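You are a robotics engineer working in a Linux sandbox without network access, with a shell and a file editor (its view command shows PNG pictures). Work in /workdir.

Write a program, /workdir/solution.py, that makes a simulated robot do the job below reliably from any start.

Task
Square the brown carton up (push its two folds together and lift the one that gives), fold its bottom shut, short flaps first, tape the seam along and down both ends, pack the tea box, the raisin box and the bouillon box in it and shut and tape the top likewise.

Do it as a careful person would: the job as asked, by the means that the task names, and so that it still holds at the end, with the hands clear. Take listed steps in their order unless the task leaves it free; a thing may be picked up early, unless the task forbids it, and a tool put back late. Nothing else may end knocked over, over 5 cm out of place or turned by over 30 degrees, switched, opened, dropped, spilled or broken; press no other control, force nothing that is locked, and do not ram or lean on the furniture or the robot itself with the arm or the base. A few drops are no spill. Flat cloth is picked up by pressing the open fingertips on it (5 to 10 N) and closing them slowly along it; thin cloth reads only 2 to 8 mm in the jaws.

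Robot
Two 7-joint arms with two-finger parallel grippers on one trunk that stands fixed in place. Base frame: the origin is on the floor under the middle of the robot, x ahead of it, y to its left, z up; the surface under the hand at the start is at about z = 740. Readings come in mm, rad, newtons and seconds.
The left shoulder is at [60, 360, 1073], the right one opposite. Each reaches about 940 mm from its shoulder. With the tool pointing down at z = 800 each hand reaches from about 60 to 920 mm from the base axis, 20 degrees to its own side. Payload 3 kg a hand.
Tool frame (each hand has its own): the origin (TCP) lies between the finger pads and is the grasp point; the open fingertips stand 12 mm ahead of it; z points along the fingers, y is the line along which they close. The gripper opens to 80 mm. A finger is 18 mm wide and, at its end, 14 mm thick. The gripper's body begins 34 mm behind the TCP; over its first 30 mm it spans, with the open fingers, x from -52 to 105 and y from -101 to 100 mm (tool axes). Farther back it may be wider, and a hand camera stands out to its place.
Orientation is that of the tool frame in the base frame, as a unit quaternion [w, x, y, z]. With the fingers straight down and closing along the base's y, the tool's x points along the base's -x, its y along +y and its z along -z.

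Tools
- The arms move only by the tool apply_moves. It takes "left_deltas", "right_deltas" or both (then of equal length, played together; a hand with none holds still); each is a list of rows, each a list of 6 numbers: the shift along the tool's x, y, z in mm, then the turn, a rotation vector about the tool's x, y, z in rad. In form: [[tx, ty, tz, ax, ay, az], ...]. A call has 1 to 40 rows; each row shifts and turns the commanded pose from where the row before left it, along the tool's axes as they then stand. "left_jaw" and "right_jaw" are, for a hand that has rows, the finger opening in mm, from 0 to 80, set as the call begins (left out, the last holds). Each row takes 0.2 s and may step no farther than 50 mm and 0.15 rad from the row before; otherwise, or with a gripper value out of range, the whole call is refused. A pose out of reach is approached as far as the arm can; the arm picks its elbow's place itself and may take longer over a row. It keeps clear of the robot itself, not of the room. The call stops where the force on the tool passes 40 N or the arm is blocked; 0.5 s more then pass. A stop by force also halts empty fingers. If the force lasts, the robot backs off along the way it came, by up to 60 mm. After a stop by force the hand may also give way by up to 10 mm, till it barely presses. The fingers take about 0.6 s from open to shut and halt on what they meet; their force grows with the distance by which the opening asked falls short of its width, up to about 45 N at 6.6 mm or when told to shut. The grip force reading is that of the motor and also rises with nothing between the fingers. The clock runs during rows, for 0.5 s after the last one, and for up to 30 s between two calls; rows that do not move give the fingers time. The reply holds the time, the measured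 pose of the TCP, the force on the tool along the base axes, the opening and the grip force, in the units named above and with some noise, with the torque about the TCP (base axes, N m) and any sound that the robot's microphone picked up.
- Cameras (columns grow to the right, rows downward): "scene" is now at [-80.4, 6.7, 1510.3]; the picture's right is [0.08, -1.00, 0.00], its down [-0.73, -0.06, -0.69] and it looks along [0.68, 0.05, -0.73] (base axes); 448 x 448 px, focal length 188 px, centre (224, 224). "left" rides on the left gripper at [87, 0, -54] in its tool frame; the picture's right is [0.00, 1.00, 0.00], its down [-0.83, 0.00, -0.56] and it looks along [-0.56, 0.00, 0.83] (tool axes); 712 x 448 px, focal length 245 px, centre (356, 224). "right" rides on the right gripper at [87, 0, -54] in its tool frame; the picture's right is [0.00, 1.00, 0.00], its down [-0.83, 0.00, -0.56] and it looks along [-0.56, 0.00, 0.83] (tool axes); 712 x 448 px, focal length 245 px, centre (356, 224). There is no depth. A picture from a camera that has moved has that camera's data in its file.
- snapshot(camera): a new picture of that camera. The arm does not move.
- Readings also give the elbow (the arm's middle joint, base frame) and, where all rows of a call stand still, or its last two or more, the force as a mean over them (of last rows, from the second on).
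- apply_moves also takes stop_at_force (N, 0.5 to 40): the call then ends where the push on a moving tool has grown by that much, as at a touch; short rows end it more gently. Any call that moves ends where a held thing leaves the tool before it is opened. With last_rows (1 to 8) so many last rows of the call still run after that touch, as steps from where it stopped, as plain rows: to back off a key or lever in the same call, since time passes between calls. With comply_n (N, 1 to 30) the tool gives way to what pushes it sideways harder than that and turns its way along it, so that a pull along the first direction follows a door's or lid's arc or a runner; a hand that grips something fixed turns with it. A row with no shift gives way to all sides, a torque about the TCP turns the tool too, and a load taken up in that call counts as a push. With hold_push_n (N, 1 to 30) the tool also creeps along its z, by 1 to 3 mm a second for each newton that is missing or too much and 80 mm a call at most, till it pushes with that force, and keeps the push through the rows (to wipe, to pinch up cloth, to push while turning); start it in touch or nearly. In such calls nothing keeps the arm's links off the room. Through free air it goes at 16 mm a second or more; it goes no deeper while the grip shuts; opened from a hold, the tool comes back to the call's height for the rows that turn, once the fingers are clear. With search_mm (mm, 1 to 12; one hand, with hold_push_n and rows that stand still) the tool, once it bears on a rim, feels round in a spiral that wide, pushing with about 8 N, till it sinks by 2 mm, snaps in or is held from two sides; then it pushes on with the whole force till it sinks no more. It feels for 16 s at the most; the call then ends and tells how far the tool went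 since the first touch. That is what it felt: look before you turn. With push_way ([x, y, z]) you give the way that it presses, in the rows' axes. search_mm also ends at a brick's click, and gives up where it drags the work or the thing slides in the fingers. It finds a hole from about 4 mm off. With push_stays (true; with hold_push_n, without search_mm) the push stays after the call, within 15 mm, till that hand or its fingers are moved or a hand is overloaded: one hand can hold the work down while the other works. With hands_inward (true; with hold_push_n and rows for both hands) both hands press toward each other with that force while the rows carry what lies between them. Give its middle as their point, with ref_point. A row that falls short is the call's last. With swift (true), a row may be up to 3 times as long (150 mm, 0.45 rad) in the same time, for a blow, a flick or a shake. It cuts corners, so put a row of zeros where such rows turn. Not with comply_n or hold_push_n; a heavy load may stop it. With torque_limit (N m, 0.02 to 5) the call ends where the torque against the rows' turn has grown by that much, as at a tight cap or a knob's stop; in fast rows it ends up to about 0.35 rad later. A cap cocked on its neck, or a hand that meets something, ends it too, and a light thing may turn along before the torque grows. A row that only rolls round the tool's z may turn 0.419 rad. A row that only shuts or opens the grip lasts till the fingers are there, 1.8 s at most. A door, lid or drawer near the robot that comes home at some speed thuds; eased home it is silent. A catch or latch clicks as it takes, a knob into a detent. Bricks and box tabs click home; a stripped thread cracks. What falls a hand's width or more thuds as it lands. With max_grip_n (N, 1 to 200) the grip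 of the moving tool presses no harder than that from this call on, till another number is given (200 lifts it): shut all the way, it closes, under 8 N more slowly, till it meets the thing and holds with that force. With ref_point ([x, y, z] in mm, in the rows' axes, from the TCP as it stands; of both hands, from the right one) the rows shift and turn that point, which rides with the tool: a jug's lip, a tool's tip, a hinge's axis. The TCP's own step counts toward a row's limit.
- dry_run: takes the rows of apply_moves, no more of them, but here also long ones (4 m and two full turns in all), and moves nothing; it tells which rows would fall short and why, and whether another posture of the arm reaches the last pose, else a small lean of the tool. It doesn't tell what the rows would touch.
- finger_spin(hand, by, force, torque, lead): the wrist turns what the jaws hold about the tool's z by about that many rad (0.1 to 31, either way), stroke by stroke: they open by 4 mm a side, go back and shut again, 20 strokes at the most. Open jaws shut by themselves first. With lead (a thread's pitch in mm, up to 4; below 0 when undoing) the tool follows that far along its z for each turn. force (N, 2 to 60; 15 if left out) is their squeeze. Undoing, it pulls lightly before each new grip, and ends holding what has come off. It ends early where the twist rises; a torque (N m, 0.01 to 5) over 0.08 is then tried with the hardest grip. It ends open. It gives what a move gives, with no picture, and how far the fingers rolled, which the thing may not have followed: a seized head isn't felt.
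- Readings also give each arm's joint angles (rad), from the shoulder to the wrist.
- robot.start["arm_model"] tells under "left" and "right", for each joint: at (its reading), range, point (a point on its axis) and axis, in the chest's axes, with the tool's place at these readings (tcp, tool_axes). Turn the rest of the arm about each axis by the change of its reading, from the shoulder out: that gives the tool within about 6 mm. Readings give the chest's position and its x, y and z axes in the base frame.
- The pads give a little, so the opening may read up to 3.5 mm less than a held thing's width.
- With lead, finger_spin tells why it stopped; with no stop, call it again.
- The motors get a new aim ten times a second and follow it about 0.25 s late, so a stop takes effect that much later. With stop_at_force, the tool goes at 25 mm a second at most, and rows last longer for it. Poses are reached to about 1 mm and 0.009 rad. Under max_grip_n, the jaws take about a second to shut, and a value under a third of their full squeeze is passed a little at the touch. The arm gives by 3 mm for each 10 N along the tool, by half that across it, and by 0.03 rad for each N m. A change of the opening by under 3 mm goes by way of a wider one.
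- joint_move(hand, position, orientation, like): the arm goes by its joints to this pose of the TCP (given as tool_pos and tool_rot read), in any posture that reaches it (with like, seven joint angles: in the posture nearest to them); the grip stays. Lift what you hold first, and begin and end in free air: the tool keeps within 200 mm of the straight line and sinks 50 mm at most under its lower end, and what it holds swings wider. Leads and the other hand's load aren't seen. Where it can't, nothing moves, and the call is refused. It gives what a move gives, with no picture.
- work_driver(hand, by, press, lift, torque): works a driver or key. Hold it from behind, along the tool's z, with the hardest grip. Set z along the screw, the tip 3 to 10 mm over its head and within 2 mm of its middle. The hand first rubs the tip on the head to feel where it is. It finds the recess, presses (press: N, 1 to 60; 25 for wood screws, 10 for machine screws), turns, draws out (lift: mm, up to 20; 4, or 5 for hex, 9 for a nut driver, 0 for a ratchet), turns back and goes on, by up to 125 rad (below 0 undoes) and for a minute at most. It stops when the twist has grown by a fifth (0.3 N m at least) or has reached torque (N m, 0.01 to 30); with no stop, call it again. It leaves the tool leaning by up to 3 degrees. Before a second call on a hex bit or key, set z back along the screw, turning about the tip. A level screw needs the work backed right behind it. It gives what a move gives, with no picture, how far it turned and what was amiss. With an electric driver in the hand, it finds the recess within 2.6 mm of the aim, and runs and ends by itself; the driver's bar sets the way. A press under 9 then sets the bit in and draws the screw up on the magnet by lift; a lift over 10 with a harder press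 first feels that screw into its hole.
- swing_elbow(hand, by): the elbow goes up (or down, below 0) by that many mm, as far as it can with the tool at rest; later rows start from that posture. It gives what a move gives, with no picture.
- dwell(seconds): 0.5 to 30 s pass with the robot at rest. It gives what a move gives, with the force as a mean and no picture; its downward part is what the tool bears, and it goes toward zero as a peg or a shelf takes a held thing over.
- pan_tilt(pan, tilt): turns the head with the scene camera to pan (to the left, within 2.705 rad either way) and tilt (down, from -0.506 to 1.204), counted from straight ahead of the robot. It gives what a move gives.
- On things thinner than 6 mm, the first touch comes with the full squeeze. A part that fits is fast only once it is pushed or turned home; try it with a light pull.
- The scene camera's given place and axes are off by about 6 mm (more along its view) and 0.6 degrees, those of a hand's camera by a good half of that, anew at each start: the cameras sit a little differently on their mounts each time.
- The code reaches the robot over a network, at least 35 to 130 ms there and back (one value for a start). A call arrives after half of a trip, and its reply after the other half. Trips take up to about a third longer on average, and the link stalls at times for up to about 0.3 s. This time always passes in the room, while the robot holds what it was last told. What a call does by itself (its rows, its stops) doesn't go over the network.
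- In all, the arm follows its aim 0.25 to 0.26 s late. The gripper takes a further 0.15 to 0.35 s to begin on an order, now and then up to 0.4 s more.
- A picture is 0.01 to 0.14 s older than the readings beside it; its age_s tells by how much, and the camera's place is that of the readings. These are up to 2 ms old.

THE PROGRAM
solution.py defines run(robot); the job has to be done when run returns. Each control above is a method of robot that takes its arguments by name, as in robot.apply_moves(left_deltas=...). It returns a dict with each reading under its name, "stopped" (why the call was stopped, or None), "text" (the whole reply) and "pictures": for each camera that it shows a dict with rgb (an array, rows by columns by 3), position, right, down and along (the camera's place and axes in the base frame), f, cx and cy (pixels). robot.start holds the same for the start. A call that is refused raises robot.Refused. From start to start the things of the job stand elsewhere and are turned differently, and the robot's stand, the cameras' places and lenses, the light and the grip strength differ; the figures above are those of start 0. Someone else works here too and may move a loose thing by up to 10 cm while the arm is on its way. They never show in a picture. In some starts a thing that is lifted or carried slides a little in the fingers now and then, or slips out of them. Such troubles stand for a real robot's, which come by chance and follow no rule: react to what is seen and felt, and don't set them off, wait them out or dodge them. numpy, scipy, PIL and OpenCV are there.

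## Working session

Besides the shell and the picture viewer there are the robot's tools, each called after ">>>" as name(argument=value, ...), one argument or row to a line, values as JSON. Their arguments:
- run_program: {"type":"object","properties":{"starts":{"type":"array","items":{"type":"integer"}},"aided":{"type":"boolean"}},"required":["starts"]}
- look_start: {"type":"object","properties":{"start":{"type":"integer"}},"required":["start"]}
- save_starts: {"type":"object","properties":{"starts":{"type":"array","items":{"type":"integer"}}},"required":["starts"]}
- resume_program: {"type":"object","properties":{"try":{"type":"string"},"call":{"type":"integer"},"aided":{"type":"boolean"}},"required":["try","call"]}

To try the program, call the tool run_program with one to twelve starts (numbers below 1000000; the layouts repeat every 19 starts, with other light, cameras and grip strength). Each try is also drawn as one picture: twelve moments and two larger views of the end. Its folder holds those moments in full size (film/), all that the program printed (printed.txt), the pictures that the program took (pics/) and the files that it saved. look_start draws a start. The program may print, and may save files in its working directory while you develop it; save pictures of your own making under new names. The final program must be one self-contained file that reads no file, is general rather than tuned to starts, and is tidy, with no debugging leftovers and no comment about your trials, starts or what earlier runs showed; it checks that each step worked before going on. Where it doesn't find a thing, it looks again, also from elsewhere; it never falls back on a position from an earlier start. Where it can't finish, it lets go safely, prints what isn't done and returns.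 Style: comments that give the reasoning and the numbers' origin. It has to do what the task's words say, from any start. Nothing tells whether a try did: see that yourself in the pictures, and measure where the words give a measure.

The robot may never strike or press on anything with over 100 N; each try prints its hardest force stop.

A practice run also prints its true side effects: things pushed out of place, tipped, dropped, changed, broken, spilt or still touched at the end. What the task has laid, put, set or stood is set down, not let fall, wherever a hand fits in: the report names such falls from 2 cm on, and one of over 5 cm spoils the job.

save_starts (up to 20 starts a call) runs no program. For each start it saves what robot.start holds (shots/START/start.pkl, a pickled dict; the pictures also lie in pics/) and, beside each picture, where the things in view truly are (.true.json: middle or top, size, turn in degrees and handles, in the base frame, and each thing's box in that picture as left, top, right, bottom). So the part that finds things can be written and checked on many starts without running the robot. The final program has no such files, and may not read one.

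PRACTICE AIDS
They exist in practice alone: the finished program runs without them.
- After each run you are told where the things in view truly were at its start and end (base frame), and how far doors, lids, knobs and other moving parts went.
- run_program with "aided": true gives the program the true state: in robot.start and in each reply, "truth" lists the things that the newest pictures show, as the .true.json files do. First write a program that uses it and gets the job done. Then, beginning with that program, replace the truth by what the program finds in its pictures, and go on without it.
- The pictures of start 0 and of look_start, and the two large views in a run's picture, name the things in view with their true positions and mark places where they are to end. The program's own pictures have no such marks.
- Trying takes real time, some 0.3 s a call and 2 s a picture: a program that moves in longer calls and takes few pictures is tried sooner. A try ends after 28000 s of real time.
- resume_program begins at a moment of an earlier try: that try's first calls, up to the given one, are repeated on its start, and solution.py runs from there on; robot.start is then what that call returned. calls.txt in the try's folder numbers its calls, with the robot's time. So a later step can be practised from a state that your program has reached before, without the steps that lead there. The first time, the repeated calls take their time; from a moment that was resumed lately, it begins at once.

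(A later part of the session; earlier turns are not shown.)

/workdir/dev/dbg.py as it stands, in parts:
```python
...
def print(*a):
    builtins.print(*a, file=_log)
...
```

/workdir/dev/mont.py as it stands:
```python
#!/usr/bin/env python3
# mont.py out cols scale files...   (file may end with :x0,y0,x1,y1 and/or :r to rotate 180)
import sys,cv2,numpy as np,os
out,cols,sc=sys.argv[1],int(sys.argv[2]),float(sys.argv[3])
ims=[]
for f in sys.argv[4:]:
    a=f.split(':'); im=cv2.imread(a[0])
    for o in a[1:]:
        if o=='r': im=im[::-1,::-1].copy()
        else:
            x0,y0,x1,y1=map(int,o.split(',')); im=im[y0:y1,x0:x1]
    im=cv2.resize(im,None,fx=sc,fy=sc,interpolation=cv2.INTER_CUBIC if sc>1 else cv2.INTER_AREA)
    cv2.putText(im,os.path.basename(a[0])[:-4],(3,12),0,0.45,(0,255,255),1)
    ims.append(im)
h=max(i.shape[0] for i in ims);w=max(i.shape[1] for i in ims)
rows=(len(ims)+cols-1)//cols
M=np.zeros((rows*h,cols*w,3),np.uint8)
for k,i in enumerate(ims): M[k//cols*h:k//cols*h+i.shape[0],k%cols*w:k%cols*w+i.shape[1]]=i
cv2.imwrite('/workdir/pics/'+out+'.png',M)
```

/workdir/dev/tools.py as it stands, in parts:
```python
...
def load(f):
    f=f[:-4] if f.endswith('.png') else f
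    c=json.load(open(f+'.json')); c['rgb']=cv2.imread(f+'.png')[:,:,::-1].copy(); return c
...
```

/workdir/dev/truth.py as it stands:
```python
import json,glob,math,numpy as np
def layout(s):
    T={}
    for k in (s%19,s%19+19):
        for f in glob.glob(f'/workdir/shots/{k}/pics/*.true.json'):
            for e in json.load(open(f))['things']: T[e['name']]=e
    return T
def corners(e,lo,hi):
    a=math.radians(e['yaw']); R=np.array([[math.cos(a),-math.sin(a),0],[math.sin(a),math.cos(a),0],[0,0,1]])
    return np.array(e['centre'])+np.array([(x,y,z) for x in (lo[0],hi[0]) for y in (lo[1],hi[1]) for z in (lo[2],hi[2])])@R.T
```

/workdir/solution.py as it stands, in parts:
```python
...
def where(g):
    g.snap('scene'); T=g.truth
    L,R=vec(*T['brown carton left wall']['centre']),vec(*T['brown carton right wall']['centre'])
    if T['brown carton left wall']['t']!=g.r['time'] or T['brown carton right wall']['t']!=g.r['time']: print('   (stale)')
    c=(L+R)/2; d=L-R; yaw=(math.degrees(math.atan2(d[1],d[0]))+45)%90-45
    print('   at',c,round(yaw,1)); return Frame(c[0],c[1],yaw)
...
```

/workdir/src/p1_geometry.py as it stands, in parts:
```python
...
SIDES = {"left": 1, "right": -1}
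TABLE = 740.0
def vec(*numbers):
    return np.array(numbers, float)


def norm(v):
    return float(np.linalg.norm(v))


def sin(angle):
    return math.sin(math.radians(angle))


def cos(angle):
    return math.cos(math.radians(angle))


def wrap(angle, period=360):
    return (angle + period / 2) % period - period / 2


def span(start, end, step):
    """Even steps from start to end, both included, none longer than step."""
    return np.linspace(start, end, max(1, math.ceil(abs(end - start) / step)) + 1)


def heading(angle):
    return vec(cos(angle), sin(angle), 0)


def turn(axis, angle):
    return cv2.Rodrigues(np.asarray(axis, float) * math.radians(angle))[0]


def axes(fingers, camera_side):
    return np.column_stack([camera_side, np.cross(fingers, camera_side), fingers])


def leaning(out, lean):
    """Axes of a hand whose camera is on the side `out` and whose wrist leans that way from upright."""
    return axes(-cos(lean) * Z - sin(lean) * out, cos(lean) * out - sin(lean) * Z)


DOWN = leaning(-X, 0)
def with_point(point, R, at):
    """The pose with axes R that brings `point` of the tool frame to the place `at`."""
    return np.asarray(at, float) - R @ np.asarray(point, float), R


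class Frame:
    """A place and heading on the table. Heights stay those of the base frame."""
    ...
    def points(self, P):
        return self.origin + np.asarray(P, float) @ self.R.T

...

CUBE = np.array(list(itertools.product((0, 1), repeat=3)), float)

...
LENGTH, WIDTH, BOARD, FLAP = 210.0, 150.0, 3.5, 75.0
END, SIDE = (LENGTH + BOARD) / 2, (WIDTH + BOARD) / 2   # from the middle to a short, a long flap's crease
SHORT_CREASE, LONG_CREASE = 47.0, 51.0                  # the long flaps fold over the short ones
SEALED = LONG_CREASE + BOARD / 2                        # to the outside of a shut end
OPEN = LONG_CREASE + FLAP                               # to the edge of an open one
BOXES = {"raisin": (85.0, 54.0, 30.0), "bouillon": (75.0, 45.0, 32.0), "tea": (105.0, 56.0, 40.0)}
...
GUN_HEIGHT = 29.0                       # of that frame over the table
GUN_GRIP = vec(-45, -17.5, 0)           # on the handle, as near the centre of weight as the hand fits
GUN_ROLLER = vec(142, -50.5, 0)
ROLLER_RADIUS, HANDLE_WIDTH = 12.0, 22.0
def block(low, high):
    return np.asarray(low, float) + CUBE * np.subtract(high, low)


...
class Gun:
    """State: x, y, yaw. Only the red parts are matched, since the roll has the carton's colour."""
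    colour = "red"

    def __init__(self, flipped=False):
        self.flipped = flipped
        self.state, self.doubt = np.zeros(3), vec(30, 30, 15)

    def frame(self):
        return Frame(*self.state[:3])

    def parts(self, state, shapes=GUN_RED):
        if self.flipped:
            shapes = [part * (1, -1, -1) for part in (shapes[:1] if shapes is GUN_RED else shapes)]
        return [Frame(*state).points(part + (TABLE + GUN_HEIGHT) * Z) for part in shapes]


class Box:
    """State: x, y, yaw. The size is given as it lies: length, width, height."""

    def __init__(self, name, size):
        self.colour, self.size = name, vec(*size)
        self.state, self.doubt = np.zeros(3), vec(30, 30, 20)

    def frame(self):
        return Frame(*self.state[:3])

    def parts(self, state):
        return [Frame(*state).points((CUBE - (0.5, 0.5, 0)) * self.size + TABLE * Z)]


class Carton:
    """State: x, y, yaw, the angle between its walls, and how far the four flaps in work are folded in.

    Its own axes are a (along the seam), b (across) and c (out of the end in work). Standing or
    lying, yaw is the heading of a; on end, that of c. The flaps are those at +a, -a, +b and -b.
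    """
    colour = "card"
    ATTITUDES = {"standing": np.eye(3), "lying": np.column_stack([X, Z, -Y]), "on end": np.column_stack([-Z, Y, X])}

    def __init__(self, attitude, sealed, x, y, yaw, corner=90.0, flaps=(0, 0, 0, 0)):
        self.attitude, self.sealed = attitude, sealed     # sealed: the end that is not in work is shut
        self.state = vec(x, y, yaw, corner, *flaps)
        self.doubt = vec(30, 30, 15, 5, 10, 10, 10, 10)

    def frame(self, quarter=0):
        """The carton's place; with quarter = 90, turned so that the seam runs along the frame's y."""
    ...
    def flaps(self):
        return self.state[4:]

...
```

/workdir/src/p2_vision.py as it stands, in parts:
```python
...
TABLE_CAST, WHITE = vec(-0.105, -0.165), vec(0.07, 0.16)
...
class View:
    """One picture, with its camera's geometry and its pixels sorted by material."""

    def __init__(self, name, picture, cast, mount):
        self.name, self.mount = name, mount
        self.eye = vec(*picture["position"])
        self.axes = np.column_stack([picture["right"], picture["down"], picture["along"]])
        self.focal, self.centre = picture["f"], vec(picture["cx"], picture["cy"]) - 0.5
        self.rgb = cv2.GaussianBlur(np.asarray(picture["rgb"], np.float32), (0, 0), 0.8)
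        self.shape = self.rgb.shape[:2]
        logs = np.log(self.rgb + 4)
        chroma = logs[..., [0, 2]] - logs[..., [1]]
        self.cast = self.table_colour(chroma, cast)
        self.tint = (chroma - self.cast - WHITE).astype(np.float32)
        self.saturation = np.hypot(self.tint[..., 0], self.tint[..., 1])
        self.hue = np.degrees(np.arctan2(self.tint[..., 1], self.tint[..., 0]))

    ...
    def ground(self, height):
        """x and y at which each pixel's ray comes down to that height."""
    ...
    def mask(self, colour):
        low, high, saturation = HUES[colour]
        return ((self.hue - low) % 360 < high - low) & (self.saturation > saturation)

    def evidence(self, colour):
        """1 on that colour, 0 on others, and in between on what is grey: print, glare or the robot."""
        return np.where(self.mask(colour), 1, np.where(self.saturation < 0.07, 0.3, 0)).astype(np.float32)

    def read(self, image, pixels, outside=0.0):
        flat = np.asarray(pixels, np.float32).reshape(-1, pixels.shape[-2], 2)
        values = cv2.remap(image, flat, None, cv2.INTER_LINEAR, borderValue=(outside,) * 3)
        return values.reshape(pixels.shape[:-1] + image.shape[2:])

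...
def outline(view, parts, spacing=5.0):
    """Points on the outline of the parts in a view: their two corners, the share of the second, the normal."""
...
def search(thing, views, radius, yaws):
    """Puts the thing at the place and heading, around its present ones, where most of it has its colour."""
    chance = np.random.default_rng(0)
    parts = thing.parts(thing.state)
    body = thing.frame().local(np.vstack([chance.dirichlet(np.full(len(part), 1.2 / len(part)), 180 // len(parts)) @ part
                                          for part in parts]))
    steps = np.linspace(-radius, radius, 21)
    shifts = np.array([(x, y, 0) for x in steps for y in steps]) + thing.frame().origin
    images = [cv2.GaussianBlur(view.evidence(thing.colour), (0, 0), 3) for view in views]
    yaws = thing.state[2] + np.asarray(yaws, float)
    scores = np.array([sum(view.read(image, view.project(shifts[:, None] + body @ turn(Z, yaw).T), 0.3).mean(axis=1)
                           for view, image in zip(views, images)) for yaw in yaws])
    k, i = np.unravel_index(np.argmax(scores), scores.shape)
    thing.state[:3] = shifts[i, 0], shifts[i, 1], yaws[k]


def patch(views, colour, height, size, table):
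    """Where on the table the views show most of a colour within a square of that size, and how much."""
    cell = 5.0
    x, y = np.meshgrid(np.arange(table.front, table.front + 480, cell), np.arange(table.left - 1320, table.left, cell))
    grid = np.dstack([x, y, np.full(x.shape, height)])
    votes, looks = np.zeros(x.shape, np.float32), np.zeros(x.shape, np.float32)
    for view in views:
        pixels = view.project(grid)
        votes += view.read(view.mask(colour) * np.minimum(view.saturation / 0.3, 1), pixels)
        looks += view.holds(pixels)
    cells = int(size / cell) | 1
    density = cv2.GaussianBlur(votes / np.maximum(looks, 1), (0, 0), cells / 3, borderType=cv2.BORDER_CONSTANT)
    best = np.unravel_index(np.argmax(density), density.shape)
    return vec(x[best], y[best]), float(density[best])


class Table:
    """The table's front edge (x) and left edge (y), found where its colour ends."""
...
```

```bash
cd /workdir/dev && for f in e5.py e9.py e17.py e18.py e19.py e20.py e21.py e22.py e23.py; do echo "#### $f"; cat $f; done
```

```text
#### e5.py

def tip(P, R, at):
    return np.asarray(P,float) - R @ vec(*at), R
def run(robot):
    g = Rig(robot)
    x=720; yA=60
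    RL=lambda t: turn(X,-t)@axes(-Z,Y)      # leans toward +y
    RR=lambda t: turn(X,-t)@axes(-Z,-Y)
    E=(-9,0,12)
    g.move(left=tip([x,yA+15,850],RL(4),E),right=tip([x,yA-375,850],RR(12),E),jaws={'left':60,'right':60})
    g.move(left=tip([x,yA+10,739],RL(4),E),right=tip([x,yA-370,746],RR(12),E),step=15); g.say('down')
    g.move(left=tip([x,yA-11,739],RL(4),E),right=tip([x,yA-351,746],RR(12),E),step=4); g.say('in')
    g.move(right=tip([x,yA-350,762],RR(12),E),step=3,rest=5); g.say('lift')
    for th in (20,35,50,65,80,90,100,110,115):
        t=math.radians(th)
        pre=np.interp(th,[10,20,35,60],[12,9,5,2])
        h=np.interp(th,[20,90,115],[-1,9,35]); tilt=np.interp(th,[20,90,115],[4,22,44])
        A=[x,yA-pre+2*math.sin(t)+(max(0,-h/math.tan(t))),740+h]
        B=[x,yA-210-150*math.cos(t)+pre,743+150*math.sin(t)+6]
        g.move(left=tip(A,RL(tilt),E),right=tip(B,RR(10+th*0.25),(-9,0,5)),step=6,spin=0.05); g.say(f'th{th}')
    g.snap('scene')
    for th in (105,95,85,75):
        t=math.radians(th)
        B=[x,yA-210-150*math.cos(t),743+150*math.sin(t)+6]
        g.move(right=tip(B,RR(10+th*0.25),(-9,0,5)),step=6,spin=0.05); g.say(f'th{th}')
    g.move(left=(g.cmd['left'][0]+[0,30,100],None),right=(g.cmd['right'][0]+[0,-60,60],None)); g.say('off')
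    for s in (2,10,30):
        g.note(robot.dwell(seconds=s)); g.say('w')
#### e9.py

def run(robot):
    g = Rig(robot); g.snap('scene')
    E=(-9,0,12)
    def both(C,half,psi):
        return {h:tip(C+s*half*Y,turn(Y,psi)@turn(X,-s*45)@axes(-Z,s*Y),E) for h,s in (('left',1),('right',-1))}
    C=vec(721,-94,818)
    g.move(**both(C+110*Z,190,-20),jaws={'left':50,'right':50})
    g.move(**both(C,150,-40),step=20); g.say('pre')
    g.move(**both(C,120,-40),step=8); g.say('near')
    g.move(**both(C,110,-40),step=3); g.say('touch')
    g.move(**both(C,103,-40),step=3); g.say('sq'); g.snap('scene')
    for f in (0,15,30,45,60,75,90):
        t=math.radians(f)
        g.move(**both(vec(721-f*.3,-94,748+125.5*math.sin(t)+78.5*math.cos(t)),103,f-40),step=8,spin=0.07); g.say(f'f{f}')
    C=vec(694,-94,865)
    g.move(**both(C,103,50),step=3); g.say('down'); g.snap('scene')
    g.move(**both(C,130,50),step=4); g.say('rel')
    g.move(**both(C+50*Z,200,0)); g.snap('scene'); g.say('off'); g.snap('left')
    print(g.truth['brown carton'],g.truth['brown carton left bottom flap'])
#### e17.py

def run(robot):
    g = Rig(robot); g.snap('scene')
    def m(tag): g.say(tag); print('     ',g.force('right'),g.r['right_moment'])
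    g.move(right=gp(760,920),step=3,rest=4); m('press')
    g.move(right=gp(730,920),step=5,rest=4); m('roll')
    g.move(right=gp(700,920),step=5,rest=4); m('roll')
    g.move(left=[hold_pose(620,30,990,15),(vec(730,80,1000),leaning(Y,10))]); g.snap('left'); m('look')
    g.move(right=gp(680,970),step=5,rest=4); m('air'); g.snap('left')
#### e18.py

def run(robot):
    g = Rig(robot); g.snap('scene')
    def m(tag): g.say(tag,'right'); print('     ',g.force('right'),g.r['right_moment'])
    g.move(right=gp(760,921),step=4); m('press')
    g.move(right=gp(700,921),step=8); m('roll')
    g.move(left=[hold_pose(620,30,990,15),(vec(570,110,1015),leaning(Y,35))])
    g.move(right=[gp(690,921),gp(570,921)],step=8,rest=3); m('roll'); g.snap('left')
    g.move(right=[gp(560,926),gp(530,930)],step=5,rest=3); m('past'); g.snap('left')
    g.move(right=[gp(530,900)],step=5,rest=3); m('down'); g.snap('left')
    g.move(right=[gp(535,875)],step=5,rest=3); m('down'); g.snap('left')
    g.move(right=[gp(549,870)],step=3,rest=3); m('in'); g.snap('left')
    g.move(right=[gp(555,870,40)],step=3,rest=3); m('in'); g.snap('left')
    g.move(right=[gp(530,865,10)],step=3,rest=3); m('tilt'); g.snap('left')
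    g.move(right=[gp(490,865,10)],step=6,rest=3); m('away'); g.snap('left')
#### e19.py

def run(robot):
    g = Rig(robot); g.snap('scene')
    def m(tag): g.say(tag+str(g.r['right_moment'][1]),'right')
    G=lambda x,z,l: gp(x,z,l,-3)
    g.by('left',[0,0,-3]); g.say('hold','left')
    g.move(right=[G(800,945,0),G(800,872,0)],step=15); m('free')
    for x in (779,): g.move(right=G(x,872,0),step=5); m('press')
    for z in (915,): g.move(right=G(779,z,0),step=5); m('up')
    g.move(right=[G(778,923,10),G(770,923,25),G(750,922,40)],step=5); m('corner')
    g.move(right=G(700,921,40),step=8); m('roll')
    g.move(left=[hold_pose(620,90,990,15),hold_pose(700,90,990,15)])
    g.move(right=G(580,924,40),step=10); m('roll')
    g.move(left=[hold_pose(720,-3,940,15),hold_pose(720,-3,911,15)],step=10); g.say('hold','left')
    g.move(right=[G(548,925,40),G(538,924,40),G(538,906,70)],step=10); m('free'); g.move(right=G(550,906,70),step=4); m('corner')
    for z in (885,868): g.move(right=G(551,z,70),step=5); m('down')
    g.move(right=G(535,868,70),step=5); m('off')
    for x,l in ((530,50),(525,30),(510,10),(500,0),(490,0),(480,0),(460,0)): g.move(right=G(x,868,l),step=10); m(f'cut{x},{l} ')
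    g.move(left=hold_pose(700,120,1030,15),right=gp(560,900,40,-250)); g.snap('scene')
    g.move(left=(vec(560,0,1010),turn(Y,-5)@DOWN)); g.snap('left')
    g.move(left=[(vec(700,100,1050),leaning(Y,0)),(vec(770,30,1000),leaning(X,0))]); g.snap('left')
#### e20.py

def run(robot):
    g = Rig(robot); g.snap('scene')
    G=lambda x,z,l: gp(x,z,l,-3)
    for x in (500,480,470,460,450,440,420):
        g.move(right=G(x,868,55),step=10)
        if g.r.get('heard'): g.say(f'cut{x} ','right'); break
    g.move(left=hold_pose(700,120,1030,15),right=gp(560,900,40,-250))
    Rg=turn(Z,10); P=vec(754,-466,769)+Rg@vec(-45,-17.5,0)
    g.move(right=[(P+vec(-50,0,200),Rg@DOWN),(P+20*Z,Rg@DOWN)]); g.move(right=(P-4*Z,None),stop_at_force=4); g.say('gun down','right')
    g.jaw('right',60); g.by('right',[0,0,200]); F=where(g); F=Frame(F.p[0],F.p[1]); g.say('free')
    g.move(**chain([clamp(F,0,1000,200,0),clamp(F,0,866,130,50),clamp(F,0,866,90,50)]),jaws={'left':50,'right':50})
    g.move(**clamp(F,0,866,73,50),step=4); g.say('sq')
    g.move(**chain([clamp(F,-f/9,746+126*cos(f)+109*sin(f),73,50-f) for f in range(0,91,6)]+[clamp(F,-10,849,73,-40)]),step=8); g.say('sw1')
    g.move(**chain([clamp(F,-10,849,s,-40) for s in (78,83,95)]+[clamp(F,2,849,95,p) for p in range(-40,51,6)]+[clamp(F,2,849,s,50) for s in (88,83,78,73)])); g.say('sq')
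    g.move(**chain([clamp(F,2-f/5,746+109*cos(f)+65*sin(f),73,50-f) for f in range(0,91,6)]+[clamp(F,-16,805,73,-40)]),step=8); g.say('sw2')
    g.move(**chain([clamp(F,-16,805,s,-40) for s in (78,83,95)]+[clamp(F,-16,900,100,-20),clamp(F,-16,960,120,0,25)]),jaws=None); F=where(g); g.say('up')
    def longs(phi,r,side,lean,dz=0): return {h:F(at_flap(vec(0,s*76.5,844+dz),s*Y,phi,r,leaning(s*Y,lean),side)) for h,s in SIDES}
    g.move(**chain([longs(15,58,-1,25,50),longs(15,58,-1,25)]),jaws={'left':80,'right':80}); g.say('in')
    g.move(**chain([longs(-p,56,-1,25) for p in range(-10,126,5)]),step=8); g.say('flared')
    g.move(**chain([longs(-p,56,-1,25) for p in range(125,20,-15)]+[longs(-30,56,-1,25,80)])); F=where(g); g.say('rest')
    def shorts(phi,r,side,lf,ln,dz=0): return {h:F(at_flap(vec(s*106.5,0,840+dz),s*X,phi,r,leaning(s*X,l),side)) for (h,s),l in zip(SIDES,(lf,ln))}
    a=shorts(15,58,-1,-5,25,60)
    g.move(left=[(a['left'][0]+[0,90,0],a['left'][1]),a['left']],right=[(a['right'][0]+[0,-90,0],a['right'][1]),a['right']]); g.say('over')
    g.move(**shorts(15,58,-1,-5,25),step=15); g.say('in')
    g.move(**chain([shorts(-p,55,-1,-5,25) for p in range(-10,106,5)]),step=8); g.say('flared')
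    g.move(**chain([shorts(-p,55,-1,-5,25) for p in range(105,20,-15)]+[shorts(-30,55,-1,-5,25,80)])); F=where(g); g.say('rest'); g.snap('left'); g.snap('right')
    print(g.r['left_joint angles'],g.r['right_joint angles'])
#### e21.py

def run(robot):
    g = Rig(robot); F=where(g); zh=844
    L=lambda phi,r,side,lean,dz=0: sides(F,76.5,zh,phi,r,side,lean,dz)['left']
    g.move(right=[pinch(F,-90,zh+110),pinch(F,-90,zh+50)],jaws={'right':40}); g.jaw('right',0); g.say('pinch','right')
    g.move(left=[L(12,60,-1,35,50),L(12,60,-1,35)],jaws={'left':60})
    p0=-10
    for p1 in (20,45,90,130):
        g.move(left=[L(-p,56,-1,35-max(p,0)/6) for p in range(p0,p1+1,5)],step=8,rest=4); p0=p1; g.say(f'fl{p1}','left'); print('    ',g.force('left'),g.force('right'))
    g.move(left=[L(-p,56,-1,15) for p in range(125,20,-15)]+[L(-30,56,-1,15,80),(vec(600,280,1020),leaning(Y,20))])
    Fs=[Frame(*(F.p[:2]+(vec(650,0)-F.p[:2])*a/90)) for a in range(0,91,6)]
    g.move(right=[pinch(f,-90+6*i,zh+50.5) for i,f in enumerate(Fs)]); g.say('turned','right'); g.jaw('right',30); g.by('right',[0,0,70]); F=where(g)
    S=lambda phi,r,side,lean,dz=0: sides(F,106.5,zh-4,phi,r,side,lean,dz)
    g.move(right=S(15,58,-1,25,70)['right'])
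    g.move(**chain([S(15,58,-1,25,70),S(15,58,-1,25)]),jaws={'left':80,'right':80})
    g.move(**chain([S(-p,56,-1,25) for p in range(-10,121,5)]),step=8); g.say('flared')
    g.move(**chain([S(-p,56,-1,25) for p in range(120,20,-15)]+[S(-30,56,-1,25,80)])); F=where(g); g.say('rest')
    g.move(right=(vec(600,-300,1000),leaning(-Y,10)),left=(vec(720,200,980),leaning(Y,0)))
    for name,s in (('raisin box',-1),('bouillon box',1),('tea box',0)):
        F=where(g); e=g.truth[name]; u=flat(e['yaw']); u=u*np.sign(u@flat(120)); R=leaning(u,-12); hgt=e['size'][2]
        P=vec(*e['centre'][:2],740+hgt+2)
        g.move(left=[(vec(P[0],P[1],950),R),(P+30*Z,R),(P,R)],jaws={'left':e['size'][1]+22}); g.jaw('left',0,max_grip_n=25); g.say('grip','left')
        R2=turn(X,22*s)@leaning(-X,-12)
        z0=748+4+(hgt+2)*cos(22*s)+e['size'][1]/2*abs(sin(22*s))-(0 if s else 3)
        g.move(left=[(vec(P[0],P[1],970),R),F((vec(-4,48*s,970),R2)),F((vec(-4,48*s,z0+30),R2))]); 
        g.move(left=F((vec(-4,48*s,z0),R2)),stop_at_force=6); g.say('low','left')
        g.jaw('left',e['size'][1]+10); g.say('let','left'); g.by('left',[0,0,950-z0]); g.snap('left'); g.say('up','left')
    F=where(g)
    g.move(**S(-80,60,1,40,90),jaws={'left':60,'right':60},max_grip_n=200)
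    g.move(**S(-80,60,1,40),step=15); g.say('out')
    g.move(**chain([S(p,np.interp(p,[0,90],[60,48]),1,np.interp(p,[0,90],[40,25])) for p in range(-80,121,5)]),step=8); g.say('folded')
    g.move(**chain([S(p,48,1,25) for p in range(120,30,-15)]+[S(30,55,1,25,70)])); F=where(g); g.say('rest'); g.snap('left')
#### e22.py

def run(robot):
    g = Rig(robot)
    for h in HANDS: g.jmove(h,*g.pose(h))
    F=where(g); zh=844
    g.move(**ends(F,zh,-80,60,100,35),jaws={'left':0,'right':0},max_grip_n=200)
    g.move(**chain([ends(F,zh,-80,60,0,35),ends(F,zh,-80,60)]),step=15); g.say('out')
    g.move(**chain([ends(F,zh,p,np.interp(p,[-50,-10],[60,50])) for p in range(-80,1,5)]),step=8); g.say('up')
    g.move(**chain([ends(F,zh,p,np.interp(p,[0,90,130],[50,48,44])) for p in range(0,121,5)]),step=8); g.say('folded')
    g.move(**chain([ends(F,zh,p,47) for p in range(120,10,-15)]+[ends(F,zh,10,55,60),sides(F,200,zh,0,60,1,15,70)])); F=where(g); g.say('rest'); g.snap('left')
    g.move(right=[pinch(F,0,zh+110),pinch(F,0,zh+50)],jaws={'right':40}); g.jaw('right',0); g.say('pinch','right')
    Fs=[Frame(*(F.p[:2]+(vec(665,0)-F.p[:2])*a/90),F.yaw*(1-a/90)) for a in range(0,91,6)]
    g.move(right=[pinch(f,-6*i,zh+50.5) for i,f in enumerate(Fs)]); g.say('turned','right'); g.jaw('right',30); g.by('right',[0,0,70]); F=where(g)
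    Lg=lambda phi,r,lean=45,dz=0,half=76.5: sides(Frame(F.p[0],F.p[1],F.yaw),half,zh,phi,r,1,lean,dz)
    g.move(right=Lg(-25,69,45,40)['right'])
    RL=leaning(Y,8)
    g.move(left=[F(tip(vec(0,30,zh+z),RL,(9,0,12))) for z in (110,55)],right=Lg(-20,69)['right'],jaws={'left':80,'right':80})
    g.move(left=F(tip(vec(0,30,zh-12),RL,(9,0,12))),step=8); g.say('hold')
    for a,b in ((-10,40),(40,80)):
        g.move(right=[Lg(p,np.interp(p,[0,40,85],[69,55,50]))['right'] for p in range(a,b+1,5)],step=8); g.say('f1')
    g.by('left',[0,0,110]); g.say('up')
    g.move(right=Lg(92,50,45,-8)['right'],step=4); g.say('press')
    g.move(left=[Lg(-85,60,40,100,110)['left'],Lg(-85,60,40,0,110)['left']]+[Lg(p,np.interp(p,[0,85],[60,50]),40)['left'] for p in range(-85,96,5)],step=12,rest=3); g.say('f2')
    g.move(**chain([Lg(p,50) for p in range(90,0,-10)]+[Lg(0,50,30,80,150)])); F=where(g); g.say('rel')
    g.move(right=([680,-400,950],turn(Z,10)@DOWN)); g.snap('right')
    e=g.truth['red tape gun']; Rg=turn(Z,e['yaw']); P=vec(*e['centre'])+Rg@vec(-45,-17.5,0)
    g.move(right=[(P+70*Z,Rg@DOWN),(P,Rg@DOWN)],jaws={'right':60},step=20); g.jaw('right',0); g.say('grip')
    g.by('right',[0,0,200]); g.say('lift'); F=where(g)
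    H=lambda x,z,yaw,lean=45,y=0: F(hold_pose(x,y,zh+z,yaw,lean))
    G=lambda x,z,l,y=0: F(gp(x,zh+z,l,y))
    def m(tag): g.say(tag+str(g.r['right_moment'][1]),'right')
    g.move(left=H(-45,73,45,30),right=G(95,123,40,-150))
    g.move(left=[H(-45,28,45,30),H(-45,11,15),H(-45,-6,15)],step=8,spin=0.08); g.say('hold')
    g.move(right=[G(95,83,40),G(135,28,0),G(135,-45,0)],step=15); m('free')
    g.move(right=G(114,-45,0),step=5); m('press')
    g.move(right=G(114,-2,0),step=5); m('up')
    g.move(right=[G(113,6,10),G(105,6,25),G(85,5,40)],step=5); m('corner')
    g.move(right=G(35,4,40),step=8); m('roll')
    g.move(left=[H(-45,73,15,45,90),H(35,73,15,45,90)])
    g.move(right=G(-85,7,40),step=10); m('roll')
    g.move(left=[H(55,23,15),H(55,-6,15)],step=10); g.say('hold','left')
    g.move(right=[G(-119,8,40),G(-129,7,40),G(-129,-11,70)],step=10); m('free'); g.move(right=G(-118,-11,70),step=4); m('corner')
    g.move(right=G(-118,-49,70),step=5); m('down')
    g.move(right=[G(-135,-49,70),G(-225,-40,55)],step=10); m('off')
    g.move(left=H(35,110,15,45,120),right=G(-100,50,40,-250)); g.snap('scene')
    g.move(left=(vec(560,0,940),turn(Y,-5)@DOWN)); g.snap('left')
    g.move(left=[(vec(700,100,980),leaning(Y,0)),(vec(770,30,930),leaning(X,0))]); g.snap('left'); g.say('end')
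#### e23.py

def run(robot):
    g = Rig(robot)
    g.snap('scene')
    F=Frame(646,0); g.say('start')
    def sh(gm,gap): return {h:F(tip(vec(s*106.5*sin(gm),s*(106.5*cos(gm)+gap),866),leaning(s*Y,45),(-9,0,12))) for h,s in SIDES}
    g.move(**sh(0,50),jaws={'left':80,'right':80})
    for top in (0,15,30,45):
        g.move(**chain([sh(0,v) for v in (15,8,3,-2,-6)])); 
        if top: g.move(**chain([sh(a,-6) for a in range(0,top+1,3)]),rest=3)
        g.say(f'sh{top}')
        g.move(**chain([sh(a,-6) for a in range(top,-1,-3)]),rest=3); print('   ',g.force('left'),g.force('right'))
        g.move(**chain([sh(0,v) for v in (-2,3,8,15,40)])); g.say('rel')
    g.note(robot.dwell(seconds=20)); g.say('later')
```

```bash
cd /workdir && cat dev/kin.py dev/tools.py && python3 - <<'E'
import sys; sys.path.insert(0,'dev')
from truth import *
for s in range(19):
    T=layout(s)
    print(s,' '.join(f"{k.split()[0][:4]}({e.get('centre',e.get('top'))[0]:.0f},{e.get('centre',e.get('top'))[1]:.0f},{e.get('yaw',0):.0f})" for k,e in T.items() if not k.startswith('brown carton ')))
print([ (k,e.get('size')) for k,e in layout(8).items() if not k.startswith('brown carton ')])
E
dev/mont.py m 3 1 shots/8/pics/000_scene.png shots/14/pics/000_scene.png shots/2/pics/000_scene.png
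```

```text
import pickle,math,numpy as np
from lib0 import *
M=pickle.load(open('/workdir/shots/0/start.pkl','rb'))['arm_model']
CH=vec(0,0,1073)
def rod(a,t):
    K=np.array([[0,-a[2],a[1]],[a[2],0,-a[0]],[-a[1],a[0],0]]); return np.eye(3)+math.sin(t)*K+(1-math.cos(t))*K@K
class Kin:
    def __init__(s,h):
        m=M[h]; s.h=h; s.at=np.array(m['at']); s.rng=np.array(m['range']); s.pt=np.array(m['point'])+CH; s.ax=np.array([unit(a) for a in m['axis']])
        s.tcp=np.array(m['tcp'])+CH; s.R0=np.array(m['tool_axes']).T
    def fk(s,q):
        R=np.eye(3); t=np.zeros(3); P=[];A=[]
        for i in range(7):
            P.append(R@s.pt[i]+t); A.append(R@s.ax[i])
            Ri=rod(s.ax[i],q[i]-s.at[i]); t=t+R@(s.pt[i]-Ri@s.pt[i]); R=R@Ri
        return R@s.tcp+t,R@s.R0,np.array(P),np.array(A)
    def margin(s,q): return np.minimum(q-s.rng[:,0],s.rng[:,1]-q)
    def ik(s,p,R,q,n=60,null=0.0):
        q=np.array(q,float)
        for it in range(n):
            t,Rc,P,A=s.fk(q)
            e=np.r_[(p-t)/300,Rot.from_matrix(R@Rc.T).as_rotvec()]
            if np.linalg.norm(e)<1e-3 and (it>3 or not null): break
            J=np.vstack([np.cross(A,t-P).T/300,A.T])
            Jp=J.T@np.linalg.inv(J@J.T+1e-3*np.eye(6))
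            d=Jp@e
            lo=np.maximum(0,0.5-(q-s.rng[:,0])); hi=np.maximum(0,0.5-(s.rng[:,1]-q))
            if it<n-10: d+=(np.eye(7)-Jp@J)@(lo-hi)*(null or 0.1)
            q=np.clip(q+d*min(1,0.3/np.abs(d).max()),s.rng[:,0],s.rng[:,1])
        return q,np.linalg.norm(e)
    def all(s,p,R,n=25,seed=0):
        rg=np.random.default_rng(seed); out=[]
        for i in range(n):
            q0=rg.uniform([-1,-.3,-1.5,1,-2.5,0,-3],[1,1.3,1.5,2.5,2.5,2,1.5])
            q,e=s.ik(np.asarray(p,float),R,q0)
            if e<5e-3: out.append((s.margin(q).min(),q,s.fk(q)[2][3]))
        return sorted(out,key=lambda o:-min(o[0],0.5)-o[2][2]/1000)
    def track(s,poses,q,null=0.3):
        """follow a path; returns list of (q,err)"""
        out=[]; p0,R0=s.fk(q)[:2]
        for p1,R1 in poses:
            p1=np.asarray(p1,float); rv=Rot.from_matrix(R0.T@R1).as_rotvec(); n=max(1,int(np.linalg.norm(p1-p0)/30),int(np.linalg.norm(rv)/0.12)); worst=0; mm=9
            for k in range(1,n+1):
                q,e=s.ik(p0+(p1-p0)*k/n,R0@Rot.from_rotvec(rv*k/n).as_matrix(),q,n=20,null=null); worst=max(worst,e); mm=min(mm,s.margin(q).min())
            out.append((q,worst,mm)); p0,R0=p1,R1
        return out
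K={h:Kin(h) for h in HANDS}
def show(h,p,R,k=3):
    a=K[h].all(p,R)
    if not a: print('  unreachable')
    for m,q,el in a[:k]: print('  m%.2f'%m,q.round(2).tolist(),'elbow',el.round())
def trk(h,poses,q):
    for q,e,m in K[h].track(poses,q): print('  e%.3f m%.2f'%(e,m),q.round(2).tolist(),'elbow',K[h].fk(q)[2][3].round())
    return q
import json,cv2,numpy as np
def load(f):
    f=f[:-4] if f.endswith('.png') else f
    c=json.load(open(f+'.json')); c['rgb']=cv2.imread(f+'.png')[:,:,::-1].copy(); return c
def proj(c,P):
    d=np.asarray(P,float)-c['position']; z=d@np.array(c['along'])
    return np.stack([c['cx']+c['f']*(d@np.array(c['right']))/z, c['cy']+c['f']*(d@np.array(c['down']))/z],-1)
def ray(c,u,v):
    d=np.array(c['along'])+(u-c['cx'])/c['f']*np.array(c['right'])+(v-c['cy'])/c['f']*np.array(c['down']); return d/np.linalg.norm(d)
def ortho(c,o,ex,ey,xr,yr,s,grid=10):
    xs=np.arange(xr[0],xr[1],1/s); ys=np.arange(yr[1],yr[0],-1/s)
    P=np.array(o,float)+xs[None,:,None]*np.array(ex,float)+ys[:,None,None]*np.array(ey,float)
    uv=proj(c,P).astype(np.float32)-0.5
    im=cv2.remap(c['rgb'][:,:,::-1].copy(),uv[...,0],uv[...,1],cv2.INTER_CUBIC)
    if grid:
        for x in range(int(np.ceil(xr[0]/grid))*grid,int(xr[1]),grid):
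            cv2.putText(im,str(x),(int((x-xr[0])*s)-8,10),0,0.35,(0,255,255),1)
            for y in range(int(np.ceil(yr[0]/grid))*grid,int(yr[1]),grid):
                cv2.circle(im,(int((x-xr[0])*s),int((yr[1]-y)*s)),1,(255,255,0),-1)
        for y in range(int(np.ceil(yr[0]/grid))*grid,int(yr[1]),grid):
            cv2.putText(im,str(y),(0,int((yr[1]-y)*s)+4),0,0.35,(0,255,255),1)
    return im
0 brow(747,-211,-86) tea(683,53,-179) rais(811,-19,80) boui(698,194,-52) red(754,-616,10)
1 brow(773,-269,-111) tea(723,14,32) rais(832,-16,-99) boui(746,189,85)
2 brow(651,-150,-89) tea(619,147,-176) rais(745,50,168) boui(765,165,-156) red(768,-516,24)
3 brow(690,-118,-78) tea(630,177,78) rais(734,76,23) boui(729,185,-151)
4 brow(748,-197,-114) tea(828,200,73) rais(820,20,123) boui(609,25,47) red(754,-566,10)
5 brow(720,-195,-90) tea(591,68,70) rais(767,200,56) boui(791,104,174) red(754,-616,10)
6 brow(665,-10,-94) tea(907,113,-10) rais(873,258,142) boui(665,230,61) red(774,-449,34)
7 tea(632,131,120) rais(727,-18,151) boui(773,170,154) red(790,-616,29)
8 brow(645,-267,-66) tea(647,83,167) rais(622,-84,-161) boui(772,46,171)
9 tea(590,-45,-165) rais(793,-64,-75) boui(754,132,164)
10 brow(689,-179,-83) tea(648,134,91) rais(791,62,-11) boui(601,7,-8) red(760,-579,0)
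11 brow(687,-155,-70) tea(722,234,23) rais(677,65,135) boui(847,206,-61)
12 brow(711,-83,-82) tea(690,248,-150) rais(867,195,22) boui(687,390,-153) red(753,-503,10)
13 brow(720,-45,-90) tea(642,246,-97) rais(784,206,-105) boui(813,333,-7) red(754,-466,10)
14 brow(764,-213,-100) tea(736,12,100) rais(875,80,5) boui(753,199,-29)
15 brow(740,-164,-76) tea(621,28,-44) rais(782,38,29) boui(678,182,159)
16 tea(664,101,87) rais(790,109,85) boui(839,234,-127) brow(739,-147,-129) red(792,-471,14)
17 brow(667,-263,-97) tea(613,157,-96) rais(728,136,50) boui(596,-52,36) red(738,-613,-9) leaf(985,-100,-110)
18 brow(727,-218,-88) tea(663,27,178) rais(834,49,-6) boui(707,115,171) red(832,-638,31)
[('brown carton', [210.0, 101.0, 4.0]), ('tea box', [105.0, 56.0, 40.0]), ('raisin box', [85.0, 54.0, 30.0]), ('bouillon box', [75.0, 45.0, 32.0])]
```

View /workdir/pics/m.png

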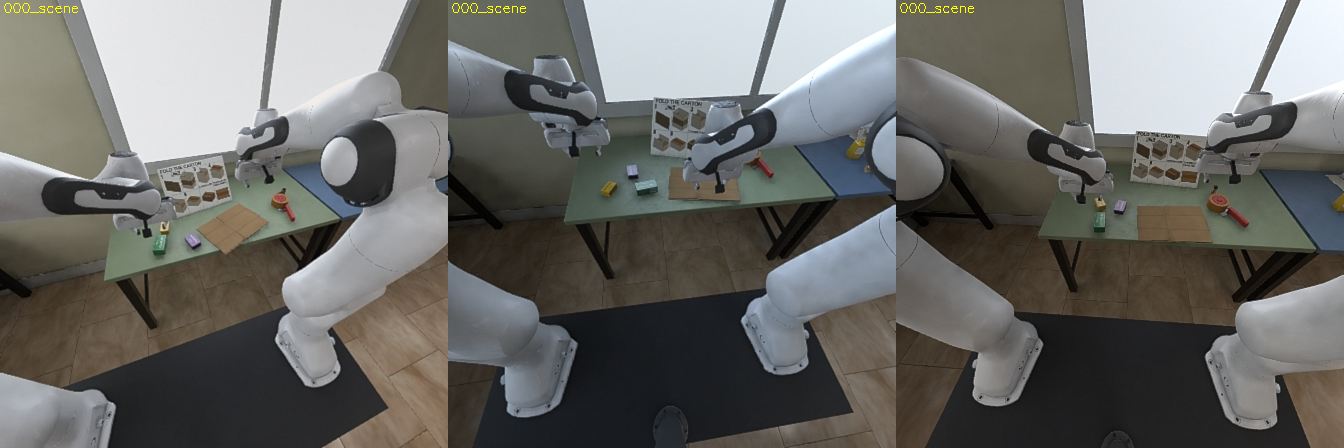

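```bash
cd /workdir && cat > src/p3_rig.py <<'E'

# ---------------------------------------------------------------- moving

class Trouble(Exception):
    """A step that did not work, in words."""


SHOULDERS = {hand: vec(60, 360 * side, 1073) for hand, side in SIDES.items()}
# The two edges of the fingertips: on the camera's side, which is the lower one when the hand leans, and opposite.
HEEL, TOE = vec(9, 0, 12), vec(-9, 0, 12)


def reaches(hand, pose):
    """Whether the arm is long enough: its wrist joint lies 209 behind the TCP and 88 off the tool's axis."""
    x, y, z = (SHOULDERS[hand] - pose[0]) @ pose[1]
    return math.hypot(math.hypot(x, y) - 88, z + 209) < 705     # 719 with the elbow straight


def shifted(pose, by):
    return pose[0] + by, pose[1]


def row(start, end):
    """Shift and turn from one pose to another, in the axes of the first."""
    return np.concatenate([(end[0] - start[0]) @ start[1], Rotation.from_matrix(start[1].T @ end[1]).as_rotvec()])


def after(pose, step):
    return pose[0] + pose[1] @ step[:3], pose[1] @ cv2.Rodrigues(step[3:])[0]


def both(value):
    return dict.fromkeys(SIDES, value)


class Rig:
    """The robot, moved by poses in the base frame."""

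    def __init__(self, robot):
        self.robot, self.reply = robot, robot.start
        self.aim = {hand: self.pose(hand) for hand in SIDES}
        self.mounts = {hand: np.zeros(6) for hand in SIDES}
        self.casts = both(TABLE_CAST)

    def pose(self, hand):
        w, x, y, z = self.reply[hand + "_tool_rot"]
        return vec(*self.reply[hand + "_tool_pos"]), Rotation.from_quat([x, y, z, w]).as_matrix()

    def force(self, hand):
        return vec(*self.reply[hand + "_wrist_force"])

    def width(self, hand):
        return self.reply[hand + "_width"]

    def heard(self, sound):
        return sound in str(self.reply.get("heard"))

    def look(self, *hands):
        return [View(self.robot.snapshot(camera=hand)["pictures"][hand], self.casts[hand], self.mounts[hand])
                for hand in hands]

    def move(self, legs, step=40.0, jaws=None, rest=0, **options):
        """Leads the hands straight from leg to leg (each a dict of hand: pose), `step` mm in 0.2 s at most.

        Returns whether a touch that was asked for ended the move. Any other stop is a Trouble.
        """
        jaws = jaws or {}
        hands = [hand for hand in SIDES if hand in jaws or any(hand in leg for leg in legs)]
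        track = [dict(self.aim)]
        for leg in legs:
            start = track[-1]
            ways = {hand: row(start[hand], leg.get(hand, start[hand])) for hand in hands}
            count = int(max(max(norm(way[:3]) / step, norm(way[3:]) / 0.14) for way in ways.values()) - 0.01) + 1
            track += [{hand: after(start[hand], ways[hand] * k / count) for hand in hands} for k in range(1, count + 1)]
        track += track[-1:] * rest
        for first in range(0, len(track) - 1, 40):
            part = track[first:first + 41]
            rows = {hand + "_deltas": [row(a[hand], b[hand]).tolist() for a, b in zip(part, part[1:])] for hand in hands}
            openings = {hand + "_jaw": float(width) for hand, width in jaws.items() if first == 0}
            self.reply = self.robot.apply_moves(**rows, **openings, **options)
            stop = self.reply["stopped"] or ("a pose is out of reach" if "out of reach" in self.reply["text"] else None)
            for hand in hands:
                # Rows count from the commanded pose. After a stop that is where the hand stands, and an
                # unloaded hand is at it as well; taking the reading then keeps errors from adding up.
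                self.aim[hand] = self.pose(hand) if stop or norm(self.force(hand)) < 1.5 else part[-1][hand]
            if stop and "as much as was asked" in stop:
                return True
            if stop:
                raise Trouble(stop)
        return False

    def go(self, hand, *poses, jaw=None, **options):
        return self.move([{hand: pose} for pose in poses], jaws=None if jaw is None else {hand: jaw}, **options)

    def shift(self, hand, by, **options):
        return self.go(hand, shifted(self.aim[hand], by), **options)

    def grip(self, hand, width, force=200):
        self.go(hand, self.aim[hand], jaw=width, max_grip_n=force)
        return self.width(hand)


# ---------------------------------------------------------------- poses of the hands at the carton

# A finger's corners along its length: it thickens from 14 at its end to 25 near the gripper's body.
FINGERS = np.array([(x, side * np.interp(z, (-22, -5), (25, 14)), z)
                    for x in (-9, 9) for side in (-1, 1) for z in np.arange(-34, 12.1, 0.5)])


def at_flap(crease, out, fold, radius, R, inside=False):
    """Fingers with axes R against a flap that is folded in by `fold`, their tips `radius` from its crease."""
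    along = cos(fold) * Z - sin(fold) * out
    face = (cos(fold) * out + sin(fold) * Z) * (-1 if inside else 1)
    corners = (FINGERS - 12 * Z) @ R.T
    sunk = -(corners[radius + corners @ along <= FLAP] @ face).min()
    return with_point(12 * Z, R, crease + radius * along + (sunk + BOARD / 2) * face)


def clamp(frame, x, z, half, pitch):
    """Both hands against opposite walls. They lean by 45 degrees, so that only the fingertips touch."""
    return {hand: frame.pose(with_point(TOE, turn(Y, pitch) @ leaning(side * Y, 45), (x, side * half, z)))
            for hand, side in SIDES.items()}


def on_seam(frame, x, y, z):
    """The open left hand turned across the seam by 15 degrees, so that a fingertip is on each long flap."""
    return frame.pose(with_point(HEEL, leaning(heading(105), 45), (x, y, z)))
E
cat > src/p4_job.py <<'E'

# ---------------------------------------------------------------- the job

# Where the hands go for the first look: x, y and the heading of the camera's side. Seeing the same
# things with the hand turned three ways tells how each camera sits on its mount.
SURVEY = [{"left": (590, 180, 180), "right": (590, -330, 180)},
          {"left": (620, 20, 230), "right": (620, -430, 130)},
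          {"left": (690, 190, 100), "right": (690, -500, 260)}]
SEEN = 0.45         # share of its outline at which a thing counts as found
WORK_ROOM = 230.0   # the leaning hands and their cameras come low within this of the carton's middle


def footprint(box, frame):
    return frame.points(block(-box.size / 2, box.size / 2)[[0, 2, 6, 4]])[:, :2]


def finger_room(box, frame):
    half = vec(14, box.size[1] / 2 + 24, 0)
    return frame.points(block(-half, half)[[0, 2, 6, 4]])[:, :2]


def gap(first, second):
    """The widest gap between two rectangles across any of their sides; below 0 they overlap."""
    sides = np.array([corners[i + 1] - corners[i] for corners in (first, second) for i in (0, 1)])
    a, b = (corners @ (sides.T / np.linalg.norm(sides, axis=1)) for corners in (first, second))
    return float(np.maximum(a.min(axis=0) - b.max(axis=0), b.min(axis=0) - a.max(axis=0)).max())


class Job:
    def __init__(self, robot):
        self.rig = Rig(robot)
        self.table = self.spot = None
        self.carton = Carton("lying", False, 0, 0, 60, corner=178)
        self.carton.doubt[3:] = 0.01
        self.gun = Gun()
        self.boxes = [Box(name, size) for name, size in BOXES.items()]
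        self.loads = {}     # hand: the pose at which it took up what it carries

    # ---- looking

    def find(self, thing, views, anywhere=False):
        """Fits the thing where it was last, else near there, else anywhere. Returns whether it is seen."""
        last, tries = thing.state.copy(), []
        yaws = range(-180, 180, 8) if thing is self.gun else range(-90, 90, 6)
        for radius in (None,) if anywhere else (0, 40, 120, None):
            thing.state[:] = last
            if radius is None:
                height, size, radius = thing.blot
                thing.state[:2] = patch(views, thing.colour, height, size, self.table)
            if radius:
                search(thing, views, radius, yaws)
            tries.append((fit([thing], views), thing.state.copy()))
            if tries[-1][0] > SEEN + 0.15:
                break
        quality, state = max(tries, key=lambda one: one[0])
        thing.state[:] = state if quality > SEEN else last
        return quality > SEEN

    def look(self, *hands):
        views = self.rig.look(*hands)
        for view in views:
            view.leave_out_floor(self.table)
        return views

    def overview(self, height):
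        views = []
        for stops in SURVEY:
            self.rig.move([{hand: (vec(x, y, height), leaning(heading(side), 0)) for hand, (x, y, side) in stops.items()}],
                          jaws=both(0))
            views += self.rig.look(*SIDES)
        return views

    def survey(self):
        views = self.overview(1020)
        self.rig.casts = {hand: view.cast for hand, view in zip(SIDES, views)}
        self.table = Table(views)
        # Near the front edge both arms reach the far end of the seam; a little to the right leaves room for the boxes.
        self.spot = Frame(max(645, self.table.front + 92), -30)
        for view in views:
            view.leave_out_floor(self.table)
        things = [self.carton, self.gun] + self.boxes
        for thing in things:
            if not self.find(thing, views, anywhere=True):
                raise Trouble(f"the {thing.name} is not to be seen")
        fit(things, views, (8, 6, 4, 3), list(self.rig.mounts.values()))

    def lookout(self, hand, rise=0.0):
        """A pose above and beside the work, from which the camera has the whole carton in view."""
        out = heading(180 - 65 * SIDES[hand])
        height = self.carton.rim + 190 if self.carton.attitude == "standing" else 1050
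        return self.spot.origin + 155 * out + (height + rise) * Z, leaning(out, 15)

    def see_carton(self, hands=tuple(SIDES)):
        for rise in (0, 70):
            self.rig.move([{hand: self.lookout(hand, rise) for hand in hands}])
            if self.find(self.carton, self.look(*hands)):
                return
        raise Trouble("the carton does not look as it should after this step")

    # ---- handling loose things

    def drag(self, hand, place, by, twist, jaw, depth):
        """Slides a thing over the table under the fingertips, which grip better than the table does."""
        out = turn(Z, -twist / 2) @ ((SHOULDERS[hand] - place) * (1, 1, 0))
        poses = [with_point(HEEL, leaning(out / norm(out), lean), place[2] * Z) for lean in (0, 10, 20, 30)]
        start, end = Frame(*place[:2]), Frame(*(place + by)[:2], twist)
        pose = next((pose for pose in poses if reaches(hand, start.pose(pose))), poses[-1])
        self.rig.go(hand, *(start.pose(shifted(pose, up * Z)) for up in (110, 60)), jaw=jaw)
        self.rig.go(hand, start.pose(shifted(pose, -12 * Z)), stop_at_force=6)
        rise = self.rig.pose(hand)[0][2] - pose[0][2]
        if abs(rise) < 10:
            pressed = shifted(pose, (rise - depth) * Z)
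            self.rig.go(hand, *(start.toward(end, part).pose(pressed) for part in span(0, 1, 0.1)), step=15)
        self.rig.shift(hand, 110 * Z)

    def hover(self, hand, thing, grasp):
        """Brings the hand over a thing, and follows it till a picture from there shows it where it was thought."""
        for _ in range(5):
            before = thing.state.copy()
            self.rig.go(hand, shifted(grasp(), 110 * Z), jaw=80)
            if not self.find(thing, self.look(hand)):
                self.seek(hand, thing)
            elif norm(thing.state - before) < 12:
                return
        raise Trouble(f"the {thing.name} does not stay in its place")

    def seek(self, hand, thing):
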